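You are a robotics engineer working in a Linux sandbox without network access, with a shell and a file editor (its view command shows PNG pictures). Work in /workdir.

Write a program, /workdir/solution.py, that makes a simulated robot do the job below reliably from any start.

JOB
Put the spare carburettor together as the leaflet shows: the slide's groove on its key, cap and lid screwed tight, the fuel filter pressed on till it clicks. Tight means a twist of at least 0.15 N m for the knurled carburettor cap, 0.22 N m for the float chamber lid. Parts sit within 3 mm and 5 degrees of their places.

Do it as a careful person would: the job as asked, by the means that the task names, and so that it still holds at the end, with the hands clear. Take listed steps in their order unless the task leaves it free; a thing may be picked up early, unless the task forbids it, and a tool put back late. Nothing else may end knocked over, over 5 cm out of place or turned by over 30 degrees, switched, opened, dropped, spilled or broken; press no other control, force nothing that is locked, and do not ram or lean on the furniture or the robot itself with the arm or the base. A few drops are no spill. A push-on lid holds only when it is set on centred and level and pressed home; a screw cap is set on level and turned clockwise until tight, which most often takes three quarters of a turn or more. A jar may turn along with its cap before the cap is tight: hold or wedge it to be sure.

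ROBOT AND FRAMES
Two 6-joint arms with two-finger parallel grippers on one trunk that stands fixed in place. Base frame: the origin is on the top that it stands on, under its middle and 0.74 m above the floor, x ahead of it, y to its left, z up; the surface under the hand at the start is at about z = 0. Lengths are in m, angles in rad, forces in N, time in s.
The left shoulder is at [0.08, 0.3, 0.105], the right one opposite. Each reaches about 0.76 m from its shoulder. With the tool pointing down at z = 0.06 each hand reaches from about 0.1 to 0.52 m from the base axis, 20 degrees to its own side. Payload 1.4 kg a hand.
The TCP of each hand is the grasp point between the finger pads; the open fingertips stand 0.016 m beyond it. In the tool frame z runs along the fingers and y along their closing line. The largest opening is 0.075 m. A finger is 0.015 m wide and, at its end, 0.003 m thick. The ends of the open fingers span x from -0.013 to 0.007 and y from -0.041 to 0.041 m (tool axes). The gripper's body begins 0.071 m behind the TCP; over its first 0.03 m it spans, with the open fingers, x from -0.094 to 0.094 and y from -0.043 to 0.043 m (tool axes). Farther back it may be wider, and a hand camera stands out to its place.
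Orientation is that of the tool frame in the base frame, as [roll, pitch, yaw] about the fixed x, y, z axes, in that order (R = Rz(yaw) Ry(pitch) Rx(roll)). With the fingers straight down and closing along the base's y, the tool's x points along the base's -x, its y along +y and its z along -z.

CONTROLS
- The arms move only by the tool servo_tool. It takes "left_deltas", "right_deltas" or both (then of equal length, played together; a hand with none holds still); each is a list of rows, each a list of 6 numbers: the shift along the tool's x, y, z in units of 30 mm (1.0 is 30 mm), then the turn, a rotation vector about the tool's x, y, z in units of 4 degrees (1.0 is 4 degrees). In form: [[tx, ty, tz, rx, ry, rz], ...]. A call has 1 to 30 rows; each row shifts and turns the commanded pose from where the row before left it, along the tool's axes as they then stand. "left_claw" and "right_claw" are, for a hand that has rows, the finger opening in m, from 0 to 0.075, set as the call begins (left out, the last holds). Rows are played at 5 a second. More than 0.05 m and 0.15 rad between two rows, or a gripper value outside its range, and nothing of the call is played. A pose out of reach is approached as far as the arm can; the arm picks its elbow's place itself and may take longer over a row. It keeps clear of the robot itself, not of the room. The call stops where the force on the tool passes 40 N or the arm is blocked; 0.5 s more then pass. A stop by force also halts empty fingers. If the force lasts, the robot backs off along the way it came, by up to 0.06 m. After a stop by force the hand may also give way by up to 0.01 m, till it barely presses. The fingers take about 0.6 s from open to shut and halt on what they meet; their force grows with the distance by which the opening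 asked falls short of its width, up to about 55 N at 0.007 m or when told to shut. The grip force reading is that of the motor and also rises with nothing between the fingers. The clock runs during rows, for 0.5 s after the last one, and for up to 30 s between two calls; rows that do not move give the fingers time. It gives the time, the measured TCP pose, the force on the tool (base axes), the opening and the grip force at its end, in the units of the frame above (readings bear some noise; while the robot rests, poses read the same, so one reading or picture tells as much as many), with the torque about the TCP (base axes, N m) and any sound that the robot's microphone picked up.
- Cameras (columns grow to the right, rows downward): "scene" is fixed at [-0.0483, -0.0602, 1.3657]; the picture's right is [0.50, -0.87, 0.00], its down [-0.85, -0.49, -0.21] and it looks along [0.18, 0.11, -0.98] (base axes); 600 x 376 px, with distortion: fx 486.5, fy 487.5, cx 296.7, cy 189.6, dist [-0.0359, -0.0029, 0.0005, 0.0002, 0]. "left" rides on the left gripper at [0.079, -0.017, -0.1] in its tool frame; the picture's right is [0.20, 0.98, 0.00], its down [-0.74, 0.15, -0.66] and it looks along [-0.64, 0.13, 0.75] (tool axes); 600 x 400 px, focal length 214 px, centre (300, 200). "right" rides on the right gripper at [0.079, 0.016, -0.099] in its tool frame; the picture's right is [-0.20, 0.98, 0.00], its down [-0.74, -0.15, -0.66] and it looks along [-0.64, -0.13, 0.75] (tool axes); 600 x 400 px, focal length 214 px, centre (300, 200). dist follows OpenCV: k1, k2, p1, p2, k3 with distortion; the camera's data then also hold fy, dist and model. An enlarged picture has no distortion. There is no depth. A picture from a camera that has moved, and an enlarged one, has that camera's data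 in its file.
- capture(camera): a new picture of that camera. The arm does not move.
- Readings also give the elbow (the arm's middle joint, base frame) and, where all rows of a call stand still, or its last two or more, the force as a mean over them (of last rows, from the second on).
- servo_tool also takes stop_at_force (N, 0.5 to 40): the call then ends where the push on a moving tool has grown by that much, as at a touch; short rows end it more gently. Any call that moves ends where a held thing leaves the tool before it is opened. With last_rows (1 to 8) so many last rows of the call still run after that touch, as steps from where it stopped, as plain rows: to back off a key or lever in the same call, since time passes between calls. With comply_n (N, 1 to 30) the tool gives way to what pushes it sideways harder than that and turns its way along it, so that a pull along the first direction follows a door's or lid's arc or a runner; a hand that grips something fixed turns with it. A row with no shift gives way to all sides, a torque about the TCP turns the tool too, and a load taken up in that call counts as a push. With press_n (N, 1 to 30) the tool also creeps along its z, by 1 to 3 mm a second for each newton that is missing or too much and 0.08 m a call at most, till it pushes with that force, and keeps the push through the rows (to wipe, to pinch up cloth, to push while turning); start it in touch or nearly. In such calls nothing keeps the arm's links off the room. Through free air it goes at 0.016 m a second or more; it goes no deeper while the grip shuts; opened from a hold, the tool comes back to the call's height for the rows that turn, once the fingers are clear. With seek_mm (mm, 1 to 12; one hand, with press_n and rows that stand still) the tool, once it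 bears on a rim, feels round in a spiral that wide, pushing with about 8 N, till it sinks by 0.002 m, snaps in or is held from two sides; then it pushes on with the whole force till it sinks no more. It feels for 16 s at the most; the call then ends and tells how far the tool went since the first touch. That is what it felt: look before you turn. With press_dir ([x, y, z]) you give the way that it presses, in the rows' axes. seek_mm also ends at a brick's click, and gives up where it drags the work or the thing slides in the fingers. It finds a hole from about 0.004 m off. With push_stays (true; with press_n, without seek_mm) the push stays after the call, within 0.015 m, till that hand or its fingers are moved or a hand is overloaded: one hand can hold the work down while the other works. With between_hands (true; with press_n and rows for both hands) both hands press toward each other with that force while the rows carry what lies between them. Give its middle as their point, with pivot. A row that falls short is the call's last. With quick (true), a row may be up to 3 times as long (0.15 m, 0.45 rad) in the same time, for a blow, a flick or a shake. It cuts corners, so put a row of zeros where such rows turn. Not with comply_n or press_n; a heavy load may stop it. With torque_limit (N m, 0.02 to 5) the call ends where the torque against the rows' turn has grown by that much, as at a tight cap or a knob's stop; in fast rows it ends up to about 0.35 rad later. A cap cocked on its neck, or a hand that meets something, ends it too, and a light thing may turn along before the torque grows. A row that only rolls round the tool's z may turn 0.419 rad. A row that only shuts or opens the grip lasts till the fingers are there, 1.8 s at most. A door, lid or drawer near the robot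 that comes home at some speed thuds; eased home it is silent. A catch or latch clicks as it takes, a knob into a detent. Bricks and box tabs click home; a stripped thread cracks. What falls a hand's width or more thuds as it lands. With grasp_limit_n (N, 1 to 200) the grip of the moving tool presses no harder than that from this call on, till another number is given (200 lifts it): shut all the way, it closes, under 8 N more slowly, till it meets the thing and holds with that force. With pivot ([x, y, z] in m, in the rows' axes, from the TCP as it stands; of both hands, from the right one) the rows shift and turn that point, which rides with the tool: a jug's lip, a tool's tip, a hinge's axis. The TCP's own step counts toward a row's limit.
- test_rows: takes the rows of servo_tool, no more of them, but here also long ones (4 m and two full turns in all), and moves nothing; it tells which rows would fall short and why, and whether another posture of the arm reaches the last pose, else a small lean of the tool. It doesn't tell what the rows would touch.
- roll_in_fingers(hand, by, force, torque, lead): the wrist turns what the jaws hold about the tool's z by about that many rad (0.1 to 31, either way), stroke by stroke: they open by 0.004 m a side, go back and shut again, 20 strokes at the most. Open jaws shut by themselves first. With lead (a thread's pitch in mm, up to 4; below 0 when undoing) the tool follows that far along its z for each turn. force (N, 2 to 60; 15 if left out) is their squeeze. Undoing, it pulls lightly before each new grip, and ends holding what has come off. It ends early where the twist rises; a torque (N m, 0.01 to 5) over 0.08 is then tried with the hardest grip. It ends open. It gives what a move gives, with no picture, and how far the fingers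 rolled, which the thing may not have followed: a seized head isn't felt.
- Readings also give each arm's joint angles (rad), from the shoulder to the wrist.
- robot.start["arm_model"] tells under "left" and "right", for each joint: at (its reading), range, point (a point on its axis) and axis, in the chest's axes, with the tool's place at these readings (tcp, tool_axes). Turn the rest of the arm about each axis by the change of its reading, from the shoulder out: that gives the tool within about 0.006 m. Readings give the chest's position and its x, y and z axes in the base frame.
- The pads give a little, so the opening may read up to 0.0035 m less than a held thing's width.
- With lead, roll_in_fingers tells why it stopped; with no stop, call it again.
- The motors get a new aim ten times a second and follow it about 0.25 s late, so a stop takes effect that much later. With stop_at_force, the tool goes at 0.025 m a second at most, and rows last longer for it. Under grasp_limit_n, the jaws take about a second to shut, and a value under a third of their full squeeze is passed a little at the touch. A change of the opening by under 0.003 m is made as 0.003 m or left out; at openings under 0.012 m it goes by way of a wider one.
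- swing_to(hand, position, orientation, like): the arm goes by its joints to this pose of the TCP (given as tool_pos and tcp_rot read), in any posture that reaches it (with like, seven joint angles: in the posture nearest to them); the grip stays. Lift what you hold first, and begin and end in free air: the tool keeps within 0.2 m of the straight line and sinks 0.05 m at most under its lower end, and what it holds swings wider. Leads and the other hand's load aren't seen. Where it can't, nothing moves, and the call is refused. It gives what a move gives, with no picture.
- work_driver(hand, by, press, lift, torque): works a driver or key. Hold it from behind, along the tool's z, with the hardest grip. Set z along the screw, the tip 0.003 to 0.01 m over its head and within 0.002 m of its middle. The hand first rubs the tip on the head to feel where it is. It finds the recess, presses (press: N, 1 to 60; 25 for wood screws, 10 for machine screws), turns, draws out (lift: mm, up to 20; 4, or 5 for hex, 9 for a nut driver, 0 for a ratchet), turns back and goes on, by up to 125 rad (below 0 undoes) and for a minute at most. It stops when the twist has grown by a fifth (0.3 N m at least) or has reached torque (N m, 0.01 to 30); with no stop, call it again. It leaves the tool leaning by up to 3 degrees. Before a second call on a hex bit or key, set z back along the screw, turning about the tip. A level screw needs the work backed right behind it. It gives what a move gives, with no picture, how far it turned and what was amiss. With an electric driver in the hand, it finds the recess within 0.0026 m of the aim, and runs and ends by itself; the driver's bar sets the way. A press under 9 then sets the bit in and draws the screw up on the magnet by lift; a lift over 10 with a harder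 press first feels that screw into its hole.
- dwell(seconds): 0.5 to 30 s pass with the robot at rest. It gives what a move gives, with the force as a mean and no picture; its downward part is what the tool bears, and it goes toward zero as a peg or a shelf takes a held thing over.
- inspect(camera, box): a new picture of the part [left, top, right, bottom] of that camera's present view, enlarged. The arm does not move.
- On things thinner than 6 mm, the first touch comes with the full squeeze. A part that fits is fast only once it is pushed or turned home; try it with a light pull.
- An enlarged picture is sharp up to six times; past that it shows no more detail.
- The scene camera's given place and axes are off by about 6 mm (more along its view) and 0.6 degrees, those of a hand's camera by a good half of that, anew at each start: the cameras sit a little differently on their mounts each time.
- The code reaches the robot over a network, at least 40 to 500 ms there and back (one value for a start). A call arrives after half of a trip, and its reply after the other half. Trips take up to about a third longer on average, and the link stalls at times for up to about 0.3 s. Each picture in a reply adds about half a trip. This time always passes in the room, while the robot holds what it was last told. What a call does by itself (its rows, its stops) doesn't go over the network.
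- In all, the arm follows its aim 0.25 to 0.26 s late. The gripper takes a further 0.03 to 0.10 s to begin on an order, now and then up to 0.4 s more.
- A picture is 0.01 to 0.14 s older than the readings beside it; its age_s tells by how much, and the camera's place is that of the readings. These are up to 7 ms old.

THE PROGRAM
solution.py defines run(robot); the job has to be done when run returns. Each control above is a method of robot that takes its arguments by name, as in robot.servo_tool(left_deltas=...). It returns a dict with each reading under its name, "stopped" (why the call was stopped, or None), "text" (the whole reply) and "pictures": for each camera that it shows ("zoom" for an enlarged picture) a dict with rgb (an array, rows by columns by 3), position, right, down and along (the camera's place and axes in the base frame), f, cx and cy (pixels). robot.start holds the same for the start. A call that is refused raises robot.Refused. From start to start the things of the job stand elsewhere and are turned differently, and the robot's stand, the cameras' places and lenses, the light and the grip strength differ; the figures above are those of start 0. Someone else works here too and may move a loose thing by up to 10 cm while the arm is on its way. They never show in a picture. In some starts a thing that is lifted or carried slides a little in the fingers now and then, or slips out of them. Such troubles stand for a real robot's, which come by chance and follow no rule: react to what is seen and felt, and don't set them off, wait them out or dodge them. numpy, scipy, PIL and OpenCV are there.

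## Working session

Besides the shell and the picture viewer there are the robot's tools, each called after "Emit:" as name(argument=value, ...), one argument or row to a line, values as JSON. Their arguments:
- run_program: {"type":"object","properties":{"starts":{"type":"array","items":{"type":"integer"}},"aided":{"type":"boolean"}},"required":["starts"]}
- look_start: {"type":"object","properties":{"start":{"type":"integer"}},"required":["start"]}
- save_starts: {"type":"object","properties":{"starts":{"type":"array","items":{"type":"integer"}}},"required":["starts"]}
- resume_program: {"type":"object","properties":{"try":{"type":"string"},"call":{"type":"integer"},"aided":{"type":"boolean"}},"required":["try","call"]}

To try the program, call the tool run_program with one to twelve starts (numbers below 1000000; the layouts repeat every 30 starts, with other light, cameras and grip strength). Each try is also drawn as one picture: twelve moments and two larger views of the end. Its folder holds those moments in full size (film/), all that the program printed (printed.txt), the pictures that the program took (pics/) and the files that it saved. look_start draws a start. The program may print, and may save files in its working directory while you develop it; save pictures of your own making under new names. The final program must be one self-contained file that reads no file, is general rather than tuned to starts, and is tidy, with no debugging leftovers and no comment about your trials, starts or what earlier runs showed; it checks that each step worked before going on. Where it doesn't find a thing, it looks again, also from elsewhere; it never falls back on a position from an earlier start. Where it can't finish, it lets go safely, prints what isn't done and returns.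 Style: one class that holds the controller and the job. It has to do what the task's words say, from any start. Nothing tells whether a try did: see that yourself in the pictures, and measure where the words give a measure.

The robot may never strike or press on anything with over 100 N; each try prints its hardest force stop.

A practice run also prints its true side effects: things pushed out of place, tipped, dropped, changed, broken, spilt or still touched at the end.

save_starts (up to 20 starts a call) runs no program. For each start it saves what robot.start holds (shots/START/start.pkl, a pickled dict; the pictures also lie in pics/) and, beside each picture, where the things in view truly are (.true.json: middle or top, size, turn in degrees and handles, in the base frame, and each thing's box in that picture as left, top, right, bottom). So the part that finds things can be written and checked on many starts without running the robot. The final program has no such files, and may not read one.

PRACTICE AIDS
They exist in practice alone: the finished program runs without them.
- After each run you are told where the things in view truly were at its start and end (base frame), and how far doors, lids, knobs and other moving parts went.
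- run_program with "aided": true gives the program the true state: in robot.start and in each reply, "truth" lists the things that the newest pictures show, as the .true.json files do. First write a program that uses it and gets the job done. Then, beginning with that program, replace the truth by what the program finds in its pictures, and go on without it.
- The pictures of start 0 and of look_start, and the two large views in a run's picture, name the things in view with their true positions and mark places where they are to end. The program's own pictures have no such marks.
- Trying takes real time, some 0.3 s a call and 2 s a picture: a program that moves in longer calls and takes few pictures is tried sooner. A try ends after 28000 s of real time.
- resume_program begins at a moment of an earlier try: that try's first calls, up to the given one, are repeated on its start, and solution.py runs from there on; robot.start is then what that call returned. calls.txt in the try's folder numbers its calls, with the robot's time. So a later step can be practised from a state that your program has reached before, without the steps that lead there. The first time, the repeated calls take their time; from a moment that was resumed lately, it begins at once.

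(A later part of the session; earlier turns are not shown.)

```bash
cd /workdir && cat src/l_find.py src/l_plan.py src/e_find.py
```

```text
    # -------------------------------------------------------------- finding

    def lookout(self, hand, reach, bearing):
        """A point on the table at that distance from the arm's base; the bearing in degrees grows outward."""
        base = shift(*base_of(self.arms[hand])[:2, 3])
        return place(base @ turn(Z, self.HANDS[hand] * bearing * DEG), [reach * X])[0]

    def overlook(self, hand, point, way=0.0):
        """Takes the hand, with shut fingers, high over the point."""
        self.make_way(hand)
        if self.gap(hand) > 3:
            self.set_gap(hand, 0)
        return self.look_at(hand, point, 170, 90, way)

    def find_furniture(self):
        """Finds the two boards with their stands, and the leaflet."""
        views = []
        for lookouts in ((250, -45), (290, 0), (250, 40)), ((380, -40), (380, 15), (170, 0)):
            for hand in sorted(self.HANDS, key=lambda hand: hand != self.active):
                views += [self.view(hand) for spot in lookouts if self.overlook(hand, self.lookout(hand, *spot))]
            solid = join(self.things['body'], self.things['walls'])
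            boards, leaflet = find_boards(views, solid), find_leaflet(views, solid, self.body[0, 3] + 140)
            if leaflet is not None:
                self.things['leaflet'] = (leaflet, LEAFLET)
            self.debug('furniture', None, None, None, len(views), [to_six(T)[[0, 1, 5]] * (1, 1, 57) for T in boards + [leaflet] if T is not None])
            if len(boards) == 2 and leaflet is not None:
                break
        for view in views:
            self.debug('wide', view)
        if len(boards) < 2:
            raise Trouble('the two parts boards are not to be seen')
        for hand, T in zip(self.HANDS, boards):
            self.things[hand + ' board'], self.things[hand + ' stands'] = (T, BOARD), (T, STANDS[hand])

    def flats(self):
        """The tops that a part may rest on: their poses and half sizes."""
        left, right = (self.things[hand + ' board'][0] for hand in self.HANDS)
        return [(left @ shift(z=9), (95, 100)), (right @ shift(z=9), (95, 100)),
                (right @ WASHER_STAND, (32, 14)), (self.body @ shift(z=12), (61, 81.5))]

    def missing(self):
        return [name for name in PARTS if name not in self.things and name not in self.fitted]

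    def middle(self, name):
        return place(self.things[name][0], [PARTS[name]['length'] / 2 * Z])[0]

    def identify(self, hand, spot, names, reach=18):
        """Takes note of the one of these parts that shows at the spot, if any does."""
        view = behind(self.view(hand, spot[None], reach + 30), self.things['body'])
        fits = [(*recognise(view, name, spot, self.flats(), reach), name) for name in names]
        fits = [(T, score, name) for T, score, name in fits if colour_share(view, name, T) > 0.45]
        T, score, name = max(fits, key=lambda fit: fit[1], default=(None, 0.0, None))
        self.debug('spot', view, name and PARTS[name]['shape'], T, score, name, spot, T is not None and tilt_of(T) / DEG)
        if score > 0.46:
            self.things[name] = (oriented(view, T) if name == 'slide' else T, PARTS[name]['shape'])

    def scan(self, hand):
        """Takes note of the missing parts that the camera sees from where it is."""
        view = self.view(hand, box=(90, 0, 510, 280))
        self.debug('survey', view)
        shown = open_table(view, self.obstacles(hand, ('right stands',)))
        seen = list(place(self.body, np.linspace((-51, -35, 13), (-51, 35, 13), 5)))
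        for name in PARTS:
            for spot in spots_of(view, shown, name)[:5] if name in self.missing() and name != 'needle' else ():
                known = seen + [self.middle(other) for other in PARTS if other in self.things]
                clear = clearance(join(self.things['walls']), spot[None]) > 40
                if clear and name in self.missing() and norm((np.array(known) - spot)[:, :2], axis=1).min() > 18:
                    seen.append(spot)
                    self.identify(hand, spot, [n for n in BRASS if n not in self.fitted] if name in BRASS else [name])

    def examine(self, name):
        """Looks at the part from above to be sure how it lies; if it isn't there, it is forgotten."""
        spot = self.last_seen[name] = self.middle(name)
        hand = 'left' if spot[1] > self.body[1, 3] else 'right'
        if self.things[name][0][2, 3] > 45 or name == 'needle' and tilt_of(self.things[name][0]) < 0.3:
            return True
        self.make_way(hand)
        self.set_gap(hand, 0)
        axis = self.things[name][0][:3, 2]
        sides = unit(np.array([Z + axis, Z - axis])) if name == 'slide' and abs(axis[2]) < 0.5 else Z[None]
        if self.look_down(hand, np.r_[spot[:2], 45], sides) or self.look_at(hand, spot, 90, 55):
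            del self.things[name]
            self.identify(hand, spot, [name])
        return name in self.things

    def search(self, names):
        """Looks over the table until these parts are found, first where they were last seen; False if not."""
        for way in (0.0, 0.9, -0.9):
            stops = [(hand, self.lookout(hand, *spot)) for hand in self.HANDS for spot in LOOKOUTS]
            while stops:
                wanted = [name for name in names if name not in self.things]
                if not wanted:
                    return True
                name = wanted[0]
                hand = 'left' if PARTS[name]['site'] is TOWER else 'right'
                if name in self.last_seen:
                    stops.sort(key=lambda stop: norm(stop[1] - self.last_seen[name]))
                else:
                    stops.sort(key=lambda stop: stop[0] != hand)
                hand, point = stops.pop(0)
                if self.overlook(hand, point, way):
                    self.scan(hand)
        return all(name in self.things for name in names)

    # -------------------------------------------------------------- planning

    def ease(self, hand, name, tools, stages):
        """How easily the tool takes each pose, from 0 to 1; minus infinity where it cannot.

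        A stage is a rise, a way back along the fingers, the openings and the clearance needed there.
        """
        arm, solid = self.arms[hand], self.obstacles(hand, (name,))
        merit = np.full(len(tools), 1.0)
        for rise, back, gaps, least in stages:
            some = np.flatnonzero(merit > 0)
            q = solve(arm, shift(z=rise) @ tools[some] @ shift(z=-back))
            merit[some] = np.minimum(merit[some], (joint_room(arm, q) - 0.05) / 0.3)
            for snag in arm['snags']:
                merit[some[norm(q - snag, axis=1) < 0.3]] = 0
            q, some = q[merit[some] > 0], some[merit[some] > 0]
            room = self.room(hand, q, np.vstack([gripper_points(gap) for gap in gaps]), solid) - least
            merit[some] = np.minimum(merit[some], np.minimum(room, 0.5 + room / 8))
        return np.where(merit > 0, merit, -np.inf)

    def pick_ease(self, hand, name, tools, margin=8, least=1.2):
        """How easily the part is taken or laid down with these tool poses; an upright tool is best."""
        width = PARTS[name]['width']
        gap = min(75, width + margin)
        stages = (0, 0, (gap, width), least), (0, BACK, (gap,), 3), (LIFT, 0, (gap,), 3)
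        return self.ease(hand, name, tools, stages) - tilt_of(tools @ DOWN)

    def seat_ease(self, hand, name, grasps, least=1.0):
        """How easily the part is put in with these grasps, and the height for letting it go."""
        part = PARTS[name]
        merits = []
        for drop in part['drops']:
            tools = self.body @ seat_of(name, drop) @ grasps
            gaps = (part['width'], part['width'] + 8)
            stages = (0, 0, gaps, least), (max(part['mouth'] + 10 - drop, 22), 0, gaps, 3)
            merits.append(self.ease(hand, name, tools, stages) - tilt_of(tools @ DOWN) - (drop - part['drops'][0]) / 8)
        return np.max(merits, 0), np.array(part['drops'])[np.argmax(merits, 0)]

    def grasp_table(self, name, T=None):
        """The merit of each hand and grasp for the part resting at T, or else for putting it in."""
        grasps = grasps_of(name)
        tools = (self.body if T is None else T) @ grasps
        askew = 0.05 if T is None or tilt_of(T) > 0.7 else np.sin(tilt_of(T)) + 0.05
        some = (-tools[..., 2, 2] > np.cos(66 * DEG)) & (np.abs(tools[..., 2, 1]) < askew)
        table = np.full((2, *some.shape), -np.inf)
        for k, hand in enumerate(self.HANDS):
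            table[k, some] = (self.seat_ease(hand, name, grasps[some])[0] if T is None
                              else self.pick_ease(hand, name, tools[some]))
        return table - np.resize(DEPTHS, table.shape[-1]) / 20

    def free_spots(self, name):
        """A few places on the table or on a board, with room about them and within easy reach."""
        P = corners(np.arange(160, 461, 20), np.arange(-480, 481, 20), (0,))
        boards = [hand + ' board' for hand in self.HANDS if hand + ' board' in self.things]
        room = clearance(self.obstacles(None, (name, *boards)), P[:, None] + 12 * Z)
        for board in boards:
            inside = ((95, 100) - np.abs(place(inv(self.things[board][0]), P)[:, :2])).min(1)
            room = np.minimum(room, np.abs(inside) + 15 * (inside > 0))
            P[inside > 0, 2] = 9
        spots = []
        for arm in self.arms.values():
            merit = np.minimum(room, 70) - np.abs(norm(P[:, :2] - base_of(arm)[:2, 3], axis=1) - 290) / 5 - np.abs(P[:, 1]) / 20
            merit[room < PARTS[name]['radius'] + 25] = -np.inf
            for _ in range(3):
                if merit.max() > -np.inf:
                    spots.append(P[merit.argmax()])
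                    merit[norm(P - spots[-1], axis=1) < 90] = -np.inf
        return spots

    def plan(self, name):
        """The hand and grasp for the part, and where to lay it down if it can't go in from where it is."""
        T, thing = self.things[name]
        upright = tilt_of(T) < 0.7
        keyed = name == 'slide' and upright
        poses = [T if upright else levelled(T)]
        if name == 'spring' and not upright:
            poses.append(levelled(reversed_of(name, T)))
        starts = np.array([self.grasp_table(name, T) for T in poses])

        def spun(table):
            return table if keyed else table.max(-3, keepdims=True)

        final = spun(self.grasp_table(name))
        merit, rest = starts + final, None
        if merit.max() == -np.inf or name == 'slide' and not upright:
            ways = [resting(name, 0, yaw) for yaw in YAWS[::9 if keyed else 36] if name not in ('needle', 'filter')]
            ways += [resting(name, PI / 2, yaw) for yaw in YAWS[::2] if name != 'washer' and not keyed]
            rests = [pose(spot) @ way for spot in self.free_spots(name) for way in ways]
            if not rests:
                raise Trouble(f'there is no room to lay the {name} down')
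            tables = np.array([spun(self.grasp_table(name, T)) for T in rests])
            worth = np.array([(table + final).max() if name != 'slide' or tilt_of(T) < 0.7 else -np.inf
                              for T, table in zip(rests, tables)])
            onward = np.array([((table + tables).reshape(len(rests), -1).max(1) + worth).max() for table in tables])
            worth = np.maximum(worth, onward - 3)
            k = np.argmax([(starts + table).max() for table in tables] + worth)
            merit, rest = starts + tables[k] + worth[k], rests[k]
        if merit.max() == -np.inf:
            raise Trouble(f'no hand can bring the {name} from where it lies')
        start, hand, *grasp = np.unravel_index(merit.argmax(), merit.shape)
        self.debug('plan', None, None, None, name, list(self.HANDS)[hand], np.degrees([YAWS[grasp[0]], LEANS[grasp[1]]]), grasp[2], merit.max(), starts[(start, hand, *grasp)], None if rest is None else (rest[:3, 3], rest[:3, 2]))
        self.things[name] = (poses[start], thing)
        return list(self.HANDS)[hand], grasps_of(name)[tuple(grasp)], rest


# ------------------------------------------------------------------ finding things

def open_table(view, solid):
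    """Which pixels show the table, not too far off and not hidden by the gripper or the solid."""
    height, width = view['rgb'].shape[:2]
    v, u = grid(np.arange(2, height, 4), np.arange(2, width, 4))
    P, eye = ground(view, np.c_[u, v], 16), view['camera'][:3, 3]
    shown = (norm(P - eye, axis=1) < 2.1 * eye[2]) & ~hidden(join((shift(), view['cover']), (shift(), solid)), P, eye, -3)
    return cv2.resize(np.uint8(shown).reshape(height // 4, -1), (width, height), interpolation=cv2.INTER_NEAREST) > 0


def find_boards(views, solid):
    """The poses of the two wooden boards, the left one first."""
    xs, ys = np.arange(0, 640, 4.0), np.arange(-640, 640, 4.0)
    cells = corners(xs, ys, (9,)).reshape(len(xs), len(ys), 3)
    votes, looks = np.zeros((2, *cells.shape[:2]), np.float32)
    for view in views:
        red, blue = hues(view)
        shown = np.pad(open_table(view, solid)[1:-1, 1:-1], 1)
        uv = project(view, cells)
        votes += sample(np.float32(shown * np.where(red - blue > 0.3, 1, -1)), uv)
        looks += sample(np.float32(shown), uv)
    wood, found = votes / np.maximum(looks, 1), []
    about = corners(np.arange(-140, 141, 4), np.arange(-140, 141, 4), (0,))
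    yaws = np.arange(-45, 46, 3) * DEG
    stamps = [(np.abs(place(turn(Z, -yaw), about)[:, :2]) < (95, 100)).all(1).reshape(71, 71) for yaw in yaws]
    merit = np.array([cv2.filter2D(wood, -1, np.float32(stamp / stamp.sum()), borderType=cv2.BORDER_CONSTANT)
                      for stamp in stamps])
    for _ in range(2):
        k, i, j = np.unravel_index(merit.argmax(), merit.shape)
        if merit[k, i, j] > 0.4:
            T = shift(xs[i], ys[j]) @ turn(Z, yaws[k])
            found.append(fit_edges(views, BOARD, T, (4, 3, 2, 1.5), (5, 5, .01, 1e-4, 1e-4, .05), 4)[0])
        merit[:, norm(cells - cells[i, j], axis=2) < 170] = 0
    return sorted(found, key=lambda T: -T[1, 3])


def find_leaflet(views, solid, beyond):
    """The leaflet's pose, by its white margins, or None; its foot stands past that x."""
    slope = np.array([0.5, 0, 0.866])
    foot = np.outer(np.linspace(-200, 200, 21), Y) + 2 * Z
    sides = [np.outer(np.linspace(10, 90, 5), slope) + side * 210 * Y for side in (1, -1)]
    inner = np.vstack([foot + 5 * slope, sides[0] - 5 * Y, sides[1] + 5 * Y])
    outer = np.vstack([foot - 7 * X, sides[0] + 7 * Y, sides[1] - 7 * Y])
    x, y, yaw = grid(np.arange(beyond, beyond + 200, 4), np.arange(-200, 330, 6), np.arange(-18, 19, 2) * DEG)
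    poses = (shift(x, y) @ turn(Z, yaw)).astype(np.float32)
    points = [place(poses, P).reshape(-1, 19 * len(P), 3) for P in (inner, outer)]
    steps, looks = 0, 0
    for view in views:
        light = np.log(view['rgb'][..., 2] + 0.03)
        light[~np.pad(open_table(view, solid)[1:-1, 1:-1], 1)] = np.nan
        step = np.subtract(*(sample(light, project(view, P)) for P in points)).reshape(len(poses), -1)
        steps, looks = steps + np.nan_to_num(np.clip(step, -0.3, 0.3)), looks + np.isfinite(step)
    merit = (steps / np.maximum(looks, 1)).mean(1) / 0.3
    return poses[merit.argmax()].astype(float) if merit.max() > 0.35 else None


def colour_mask(view, name):
    """The pixels that have the colour by which the part is found."""
    red, blue = hues(view)
    if name == 'spring':
        return (blue + red / 2 > 0.17) & (blue - red > 0.4)
    if name == 'washer':
        return (red > 0.3) & (red + blue > 0.15)
    if name == 'filter':
        light = np.log(view['rgb'][..., 2] + 0.03)
        small = np.uint8(60 * (cv2.resize(light, None, fx=0.25, fy=0.25, interpolation=cv2.INTER_AREA) + 3.6))
        around = cv2.resize(cv2.medianBlur(small, 21), light.shape[::-1]) / 60 - 3.6
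        return (light - around > 0.25) & (np.abs(red) + np.abs(blue) < 0.3)
    return (blue < -0.55) & (red + blue < -0.3)


def spring_view(view, near):
    """The view with nothing in it but the outline of the spring, if that shows near the point."""
    size = view['f'] / norm(near - view['camera'][:3, 3])
    mask = cv2.morphologyEx(np.uint8(colour_mask(view, 'spring')), cv2.MORPH_CLOSE, np.ones((int(1.5 * size) | 1,) * 2))
    found = [p for p in patches(mask, 12 * size ** 2) if norm(p - project(view, near), axis=1).min() < 14 * size]
    return mask_view(view, np.vstack(found) if found else [(0, 0)])


def spots_of(view, shown, name):
    """Places where a patch of the part's colour shows, the largest patch first."""
    mask = cv2.morphologyEx(np.uint8(colour_mask(view, name) & shown), cv2.MORPH_CLOSE, np.ones((5, 5)))
    spots = []
    for pixels in patches(mask, 12):
        middle = ground(view, (pixels.min(0) + pixels.max(0)) / 2, 15)[0]
        size = view['f'] / norm(middle - view['camera'][:3, 3])
        if len(pixels) > PARTS[name]['patch'] * size ** 2 and np.ptp(pixels, axis=0).max() < 100 * size:
            spots.append(middle)
    return spots


def oriented(view, T):
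    """The slide's pose, with its open end and its groove where the view shows them."""
    thing, eye = PARTS['slide']['shape'], view['camera'][:3, 3]
    facing = max((T, reversed_of('slide', T)), key=lambda T: T[:3, 2] @ (eye - T[:3, 3]))
    if unit(place(inv(reversed_of('slide', facing)), [eye])[0])[2] < -0.25:
        facing = fit_edges([view], thing, facing, (.7, .5, .4), (1, 1, 1, .02, .02, .02), 0.6)[0]
        T = facing if match(view, BORE, facing, 0.6, 0.5) > 0.35 else reversed_of('slide', facing)
    if tilt_of(T) > 0.7:
        return T
    return max(T @ turn(Z, np.arange(0, 360, 2) * DEG), key=lambda T: match(view, NOTCH, T, 0.4, 0.3))


def support(flats, point):
    """Height of the highest of the flat things under the point; a flat is a pose and its half sizes."""
    return max([0.0] + [T[2, 3] for T, half in flats if (np.abs(place(inv(T), [point])[0, :2]) < half).all()])


def bedded(name, T, eye, flats):
    """The part's pose, moved along the line of sight until it rests on what is under it."""
    for _ in range(2):
        P = place(T, hull_points(PARTS[name]['shape']))
        low = P[:, 2].min()
        foot = np.average(P, 0, np.exp((low - P[:, 2]) / 1.5))
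        T = pose((foot - eye) * (support(flats, foot) - low) / (foot - eye)[2]) @ T
    return T


def recognise(view, name, spot, flats, reach=18):
    """The part's pose near the spot that best explains the view, and its score."""
    thing, eye = PARTS[name]['shape'], view['camera'][:3, 3]
    levels = [support(flats, spot + P) for P in ring(PARTS[name]['radius'] + 10, 0, 8)]
    ways = [resting(name, 0)] * (name != 'needle')
    ways += [resting(name, PI / 2, yaw) for yaw in np.arange(0, 360, 12) * DEG if name != 'washer']
    if np.ptp(levels) > 0:
        ways += [resting(name, tilt * DEG, yaw) for tilt in (12, 24) for yaw in YAWS[::3] if PARTS[name]['radius'] > 15]
    guesses = []
    for way in ways:
        middle = ground(view, project(view, spot), support(flats, spot) + place(way, [PARTS[name]['length'] / 2 * Z])[0, 2])[0]
        guesses.append(shift(*middle[:2], support(flats, spot)) @ way)
    if name == 'spring':
        view = spring_view(view, spot)
    grain = max(0.6, norm(spot - eye) / view['f'])
    fits = [(guesses[0], 0.0)]
    for T in slide_about(view, thing, np.array(guesses), reach, grain)[:4]:
        for sigmas in ((1.5, 1, .7), (.7, .5, .4)):
            T, score = fit_edges([view], thing, bedded(name, T, eye, flats), sigmas, (4, 4, 1, .1, .1, .3), 0.8)
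        fits.append((T, score * min(1, 0.3 + in_sight(view, place(T, hull_points(thing))).mean())))
    return max(fits, key=lambda fit: fit[1])


def colour_share(view, name, T):
    """How much of the part's middle shows its own colour."""
    red, blue = hues(view)
    grey = np.abs(red) + np.abs(blue) < 0.3
    mask = colour_mask(view, name) if name in ('slide', 'spring', 'float', 'washer') else grey
    _, inner, outer, bottom, top = max(PARTS[name]['shape']['tubes'], key=lambda tube: tube[2] * (tube[4] - tube[3]))
    P = np.vstack([ring(outer - 1.8, z) for z in np.linspace(bottom + 1, top - 1, 4)])
    return sample(np.float32(mask), project(view, place(T, P))[None]).mean()
```

```bash
cd /workdir && cat src/d_parts.py src/c_shapes.py
```

```text
# ------------------------------------------------------------------ the parts

# Each part's frame has its origin at its lower end and z along its axis.
NOTCH = shape(lines=chain([(-9.6, 1.7, 33.8), (-7.67, 1.7, 33.8), (-7.67, -1.7, 33.8), (-9.6, -1.7, 33.8)]))
BORE = shape(rings=[(6.86, 34, 0)])
GROOVE = shape(lines=[((-9.85, y, 1), (-9.85, y, 33)) for y in (1.6, -1.6)])
BLOCK = shape(lines=[place(turn(Z, k * PI / 2), [(9.88, -7.4, 33.5), (9.88, 7.4, 33.5)]) for k in range(4)],
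              hulls=[corners((-10, 10), (-10, 10), (-2, 33.7))])
BOARD = shape(lines=chain(corners((-95, 95), (-100, 100), (8,))[[0, 1, 3, 2, 0]]),
              hulls=[corners((-95, 95), (-100, 100), (-5, 9))])
PEG = shape(tubes=[(0, 3.5, 0, 21)])
NEEDLE_STAND, WASHER_STAND = shift(40, -45, 11), shift(-45, -45, 17)
RAILS = shape(hulls=[corners((-32, 32), (y - 3, y + 3), (-9, 0)) for y in (11, -11)])
STANDS = {'left': join((NEEDLE_STAND, BLOCK), (shift(-45, 45), PEG)),
          'right': join((WASHER_STAND, RAILS), (shift(45, -45), PEG))}
WALLS = shape(hulls=[corners((-600, 900), (-900, -575), (0, 900)), corners((450, 900), (-900, 900), (0, 900)),
                     corners((-600, 900), (570, 900), (0, 900))])

# The parts in the leaflet's order. patch: least area of its colour; width: between the fingers; hold: height of the grip;
# squeeze: N; site, seat: where it belongs; mouth, drops: heights of its lower end as it
# enters, and at which it may be let go; twist: N m that it needs.
PARTS = {
    'slide': dict(
        length=34, radius=10, patch=80, width=20, holds=(29, 5), site=TOWER, seat=50, leeway=4.5, mouth=92, drops=(70,),
        shape=shape(rings=[(9.83, 33.8, 0), (6.86, 34, 0), (9.99, 0.6, 0)], walls=[(9.98, 1, 9.98, 33)],
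                    tubes=[(6.5, 10, 0, 33.8), (1.6, 10, 0, 6)])),
    'needle': dict(
        length=44, radius=3.7, patch=0, width=7.4, holds=(39.5,), nudge=1.6, site=TOWER, seat=32, leeway=4.5, mouth=92, drops=(58, 62, 65),
        shape=shape(rings=[(2.69, 44, 0), (3.74, 43, 0), (3.74, 34, 1)] + [(0.5, 0, 1)] * 6,
                    walls=[(3.74, 34.5, 3.74, 42.5), (1.27, 20, 1.27, 33), (0.51, 0, 1.27, 20)],
                    tubes=[(0, 3.7, 34, 43), (0, 0.5, 0, 34)])),
    'spring': dict(
        length=26, radius=5.8, patch=40, width=11.6, holds=(22,), nudge=1.1, site=TOWER, seat=66, leeway=12, mouth=92, drops=(76, 78),
        shape=shape(rings=[(5.74, 0.8, 0), (5.74, 25.6, 0)], walls=[(5.74, 1, 5.74, 25)],
                    tubes=[(0, 5.74, 0, 26)])),
    'cap': dict(
        length=26, radius=17.5, patch=15, width=35, holds=(7.5,), site=TOWER, seat=83, mouth=92, drops=(86,),
        twist=0.15,
        shape=shape(rings=[(16.76, 14.3, 0), (17.38, 13.36, -1), (17.46, 0, 0), (3.58, 26, 0), (1.36, 26, 0),
                           (5.68, 15.5, 0)],
                    walls=[(17.5, 1, 17.5, 11), (3.48, 16, 3.48, 22)],
                    tubes=[(0, 17.3, 0, 13.4), (0, 16, 0, 14.3), (0, 5, 12, 15.5), (0, 3.2, 12, 26)])),
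    'float': dict(
        length=36, radius=16.5, patch=150, width=9.6, holds=(31.5,), squeeze=15, site=CHAMBER, seat=34, leeway=4.5, mouth=70.3, drops=(45, 49, 53),
        shape=shape(rings=[(14.49, 26.05, 0), (16.47, 23.86, 0), (16.44, 14.05, 0), (16.44, 1.85, 0),
                           (4.33, 36, 0), (1.92, 36, 0), (4.81, 26.05, 0)],
                    walls=[(16.45, 3, 16.45, 22), (4.81, 27, 4.81, 35)],
                    tubes=[(0, 16.44, 1.85, 23.86), (0, 14.4, 0, 26.05), (0, 4.5, 20, 36)])),
    'washer': dict(
        length=2, radius=25.4, patch=25, width=50.8, holds=(1,), site=CHAMBER, seat=61.8, leeway=2.5, mouth=70.3, drops=(66, 68),
        shape=shape(rings=[(25.4, 2, -1), (25.4, 0, 1), (21.8, 2, 1), (21.8, 0, -1)], tubes=[(21.8, 25.4, 0, 2)])),
    'lid': dict(
        length=26, radius=25.5, patch=15, width=51, holds=(6.5,), site=CHAMBER, seat=63.3, mouth=70.3, drops=(66,),
        twist=0.22,
        shape=shape(rings=[(24.36, 12.8, 1), (25.23, 11.25, 0), (25.46, 0, 0), (2.18, 26, 0), (3.01, 24.55, -1),
                           (6.2, 15.4, 0)],
                    walls=[(25.49, 1, 25.49, 11), (3.02, 17, 3.02, 25)],
                    tubes=[(0, 25.2, 0, 11.25), (0, 23.8, 0, 12.8), (0, 6, 12, 15.4), (0, 2.7, 12, 26)])),
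    'filter': dict(
        length=49, radius=10.4, patch=80, width=20, holds=(28,), site=CHAMBER, seat=79, mouth=89.5, drops=(78,),
        shape=shape(rings=[(5.9, 0, 0), (5.9, 12.6, 0), (7.93, 12.6, 0), (10, 14.7, 0), (10.77, 22.03, 0),
                           (10.77, 24.8, 0), (10, 35.88, 0), (7.93, 37.9, 0), (2.98, 48.8, 0)],
                    walls=[(5.9, 0.5, 5.9, 12.5), (10, 15.5, 10, 21.5), (10, 25.5, 10, 35), (2.98, 39, 2.98, 48),
                           (7.93, 12.6, 10, 14.7), (10, 35.88, 7.93, 37.9)],
                    tubes=[(0, 5.9, 0, 20), (0, 7.93, 12.6, 37.9), (0, 10, 14.7, 35.9), (0, 10.77, 22, 24.8),
                           (0, 2.98, 30, 48.8)])),
}
BRASS = 'slide', 'cap', 'float', 'lid'
KEYED_SLIDE = join(*((shift(), piece) for piece in (PARTS['slide']['shape'], GROOVE, NOTCH, NOTCH)))
LANDMARKS = np.vstack([LABEL, place(CHAMBER, ring(26, 70)), place(TOWER, ring(18, 92))])

BACK, LIFT = 40, 45
LOOKOUTS = (290, -5), (290, -50), (190, -45), (290, 35), (400, -35), (400, 22), (400, -5), (190, 35), (130, 0), (330, -75)
NUDGES = (0, 0), (1, 0), (-1, 0), (0, 1), (0, -1), (2, 0), (-2, 0), (1, 1), (-1, -1), (1, -1), (-1, 1)
YAWS, LEANS, DEPTHS = np.arange(0, 360, 10) * DEG, np.arange(-180, 180, 5) * DEG, np.array([11, 13, 14.5])


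def grasps_of(name):
    """Poses of the tool in the part's frame: by yaw about the part, lean, and place of the grip."""
    holds, depths = grid(PARTS[name]['holds'], DEPTHS)
    return shift(z=holds) @ turn(Z, YAWS[:, None, None]) @ turn(Y, LEANS[:, None]) @ DOWN @ shift(2, 0, -depths)


def reversed_of(name, T):
    """The part's pose with its ends swapped."""
    return T @ shift(z=PARTS[name]['length']) @ DOWN


def seat_of(name, z=None):
    """The part's pose in the body's frame when it is home, or at that height over its seat."""
    return PARTS[name]['site'] @ shift(z=PARTS[name]['seat'] if z is None else z)


def resting(name, tilt, heading=0.0):
    """The part's pose when it rests on the level z = 0 at that tilt, with its middle over the origin."""
    T = turn(Y, tilt) @ shift(z=-PARTS[name]['length'] / 2)
    lowest = min(place(T, [(x, 0, z)])[0, 2] for _, _, r, *ends in PARTS[name]['shape']['tubes']
                 for x in (r, -r) for z in ends)
    return shift(z=-lowest) @ turn(Z, heading) @ T


def levelled(T):
    """The pose, turned about its own z so that its y lies level."""
    return T @ turn(Z, np.arctan2(-T[2, 1], -T[2, 0]))


def hull_points(thing):
    """Points on the rims of a round thing's solids."""
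    return np.vstack([place(T, ring(outer, z, 8)) for T, _, outer, *ends in thing['tubes'] for z in ends])


def seen_from(T, view):
    """The view, with the world taken to be the frame T."""
    return dict(view, camera=inv(T) @ view['camera'], cover=join((inv(T), view['cover'])))


def behind(view, *pieces):
    """The view, with these pairs of a pose and a shape standing before the lens too."""
    return dict(view, cover=join((shift(), view['cover']), *pieces))


def fit_held(view, thing, tool, grip, sideways):
    """The pose in the fingers of a part that may have slid down or swung; and the score of the fit.

    sideways: how far off its level place between the fingers may be.
    """
    across = unit(tool[:3, 1] * (1, 1, 0))
    pads = pose(place(tool, [PADS])[0], np.c_[np.cross(across, Z), across, Z])
    view, held = seen_from(pads, view), inv(pads) @ tool @ grip
    thing = join((held, thing))

    def fit(slid, swung):
        T, score = fit_edges([view], thing, shift(z=-slid) @ turn(Y, swung * DEG), (1.2, 1, .7, .5, .4, .3, .25),
                             (sideways, .5, .7, .02, .04, .05), 0.6)
        return inv(tool) @ pads @ T @ held, score - 0.004 * abs(slid) - 0.002 * abs(swung)

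    fits = [fit(*moved) for moved in zip(*grid((-3, 0, 3), (-8, -4, 0, 4, 8)))]
    if max(score for _, score in fits) < 0.55:
        fits += [fit(*moved) for moved in zip(*grid((-9, -6, -3, 0, 3, 6), np.arange(-36, 37, 6)))]
    return max(fits, key=lambda item: item[1])


def spring_overlap(view, T):
    """How well the spring at that pose fills the outline that the view holds, from 0 to 1."""
    P = place(T, np.vstack([ring(5.74, z) for z in np.linspace(0.8, 25.6, 12)]))
    P = P[in_sight(view, P)]
    both = np.array([view['soft'], mask_view(view, project(view, P) if len(P) else [(0, 0)])['soft']])
    return (both.min(0).sum() / (both.max(0).sum() + 1000)) ** 2


def fit_on_site(view, name, body):
    """The part's pose in or on its place, level or cocked; and the score of the fit."""
    part = PARTS[name]

    def fit(start, sigmas, leeway, doubt):
        T, score = fit_edges([view], part['shape'], start, sigmas, leeway, 0.6)
        return T, (spring_overlap(view, T) if name == 'spring' else score) - doubt

    fits = [fit(body @ seat_of(name, z), (.7, .5, .4, .3), (.25, .25, .5, .02, .02, .01), 0)
            for z in np.arange(part['seat'] - 2, part['mouth'] + 1)]
    for down, yaw, tilt in zip(*grid((0, 4, 8), np.arange(8) * PI / 4, np.array([9, 17, 30, 45]) * DEG)):
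        start = body @ seat_of(name, part['mouth'] - down) @ turn(Z, yaw) @ turn(Y, tilt)
        fits.append(fit(start, (1.5, 1, .7, .5, .4, .3), (2, 2, 2, .1, .1, .01), 0.1))
    return max(fits, key=lambda item: item[1])


# ------------------------------------------------------------------ the gripper

# Cuts through a finger: z, back x, front x, thickness.
FINGER = np.array([[16, -9, 5, 3], [12, -13, 7, 3.5], [0, -22, 7, 5.6], [-12, -30, 7, 7.7],
                   [-38, -46, 7.5, 18.2], [-54, -58, 8, 24.5], [-66, -66, 8, 24.5]])
PADS = np.array([-2, 0, 12.5])
WRIST = corners((-100, 30), (-32, 32), (95,))
ARM_BASE = shape(tubes=[(0, 55, 0, 140)])
POLE = join((shift(-60), shape(tubes=[(0, 45, 0, 1200)])))


def finger_points(cuts, gap, side, across=2):
    return np.array([(x, side * (gap / 2 + y), z) for z, back, front, thick in cuts
                     for x in np.linspace(back, front, across) for y in (0, thick)])


def gripper_cover(gap):
    """What the gripper hides from its camera."""
    hulls = [finger_points(cuts, gap, side) for side in (1, -1) for cuts in (FINGER[:4], FINGER[3:])]
    return shape(hulls=hulls + [corners((-95, 10), (-58, 58), (-62, -92))])


def finger_edges(gap):
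    lines = []
    for side in (1, -1):
        a, b, c, d, e = ((x, side * (gap / 2 + y), z) for x, y, z in (
            (5.2, 1.2, 16), (5.2, 2.4, 16), (5.5, 2.97, 14.4), (5.78, 7.62, -12.1), (6.32, 23.83, -52.1)))
        lines += [(a, b)] * 4 + chain([c, d, e])
    return shape(lines=lines)


def gripper_points(gap):
    """Points on the fingers, the body, the camera and the wrist, in the tool frame."""
    levels = (16, 12, 7, 0, -7, -14, -24, -38, -52)
    cuts = np.stack([np.interp(-np.array(levels), -FINGER[:, 0], column) for column in FINGER.T], 1)
    motors = [ring(r, z, 10) - 44 * X for r, z in ((32, -130), (62, -150), (66, -200))]
    return np.vstack([finger_points(cuts, gap, 1, 4), finger_points(cuts, gap, -1, 4),
                      corners(np.linspace(-95, 10, 5), np.linspace(-48, 48, 5), (-62,)),
                      corners((-95, 10), (-48, 0, 48), (-92,)),
                      corners((45, 72, 102), (-33, 0, 33), (-92, -130))] + motors)


def clearance(solid, P):
    """How far the points P (..., n, 3) stay from the shape's solids at the least."""
    room = np.full(P.shape[:-2], 100.0)
    P = P.astype(np.float32)
    for T, inner, outer, bottom, top in solid['tubes']:
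        Q = (P - np.float32(T[:3, 3])) @ np.float32(T[:3, :3])
        r = np.hypot(Q[..., 0], Q[..., 1])
        out = np.maximum(r - outer, inner - r) if inner else r - outer
        room = np.minimum(room, np.maximum(out, np.maximum(bottom - Q[..., 2], Q[..., 2] - top)).min(-1))
    for T, planes in solid['hulls']:
        planes = np.float32(planes @ inv(T))
        out = planes[:, :3] @ P.reshape(-1, 3).T + planes[:, 3:]
        room = np.minimum(room, out.max(0).reshape(P.shape[:-1]).min(-1))
    return room


# ------------------------------------------------------------------ the things of the job

TOWER, CHAMBER = shift(0, 30), shift(0, -32)
PLATE = np.array([(-61, -81.5, 9), (61, -81.5, 9), (61, 81.5, 9), (-61, 81.5, 9)])
LABEL = np.array([(x, y, 13) for x, y in ((-57.6, -42.1), (-44.2, -42.1), (-44.2, 42.1), (-57.6, 42.1))])
BODY = join(
    (shift(), shape(lines=chain(LABEL[[0, 1, 2, 3, 0]]),
                    hulls=[corners((27, 35), (9, 52), (12, 84)), corners((-6, 5), (-14, 18), (42, 54)),
                           corners((-60, 60), (-80, 80), (0, 12))])),
    (TOWER, shape(rings=[(13.95, 92.05, -1), (10.27, 91.22, 0)], walls=[(14.19, 74, 14.19, 88)],
                  tubes=[(10.27, 14.19, 34, 92.05)])),
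    (CHAMBER, shape(rings=[(20.52, 70.36, -1), (18.44, 69.3, 0), (25.57, 61.8, 0), (21.52, 29.56, 1)],
                    walls=[(21.52, 36, 21.52, 59), (1.3, 44, 1.3, 64)],
                    tubes=[(18.44, 21.52, 29.56, 69.3), (18.44, 20.5, 64, 70.3), (18.44, 25.57, 59.7, 61.8)])),
    (shift(0, 30, 60.53) @ turn(Y, PI / 2),
     shape(rings=[(14.76, -35.8, 0), (14.76, -28.85, 0)],
           walls=[(11.47, -26, 11.47, -14), (12.07, 14, 12.07, 27), (14.76, -34, 14.76, -29)],
           tubes=[(0, 11.47, -30, -11), (0, 12.07, 11, 30), (0, 14.76, -35.8, -28.85)])))
PLATE_RIM = dict(shape(lines=chain(PLATE[[0, 1, 2, 3, 0]])), tubes=BODY['tubes'])
LEAFLET = shape(hulls=[np.vstack([corners((-6, 200), (-216, 216), (0,)), corners((140, 200), (-216, 216), (270,))])])


# ------------------------------------------------------------------ colours

def hues(view):
    """Logs of red over green and of blue over green, with the grey of the table taken as white."""
    logs = np.log(cv2.GaussianBlur(view['rgb'], (0, 0), 0.8) + 0.03)
    tint = logs[..., ::2] - logs[..., 1:2]
    greyish = tint[np.abs(tint).max(-1) < 0.22]
    tint = tint - (np.median(greyish, 0) if len(greyish) > 1000 else 0)
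    return tint[..., 0], tint[..., 1]


def patches(mask, least):
    """The pixels of each patch of the mask that has at least that many, the largest first."""
    _, labels, stats, _ = cv2.connectedComponentsWithStats(mask.astype(np.uint8))
    order = 1 + np.argsort(-stats[1:, 4])
    return [np.argwhere(labels == k)[:, ::-1].astype(float) for k in order if stats[k, 4] >= least]


def mask_view(view, pixels):
    """The view with nothing in it but the filled outline of these pixels."""
    mask = cv2.fillConvexPoly(np.zeros_like(view['rgb']), cv2.convexHull(np.int32(pixels)), (1, 1, 1))
    return dict(view, soft=cv2.GaussianBlur(mask, (0, 0), 1.5))


def plate_pixels(view, near):
    """Pixels of the blue base plate, if it shows within 170 mm of that place."""
    red, blue = hues(view)
    blueness = cv2.GaussianBlur(blue - red, (0, 0), 1.5)
    if np.count_nonzero(blueness > 0.2) < 2000:
        return None
    found = patches(blueness > np.median(blueness[blueness > 0.2]) / 2, 150)
    middles = np.array([np.median(ground(view, pixels, 12), 0) for pixels in found])
    main = np.flatnonzero(norm(middles[:, :2] - near[:2], axis=1) < 170)
    if len(main) == 0 or len(found[main[0]]) < 2000:
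        return None
    return np.vstack([pixels for pixels, middle in zip(found, middles)
                      if norm(middle - middles[main[0]]) < 105 and len(pixels) > len(found[main[0]]) / 50])
```

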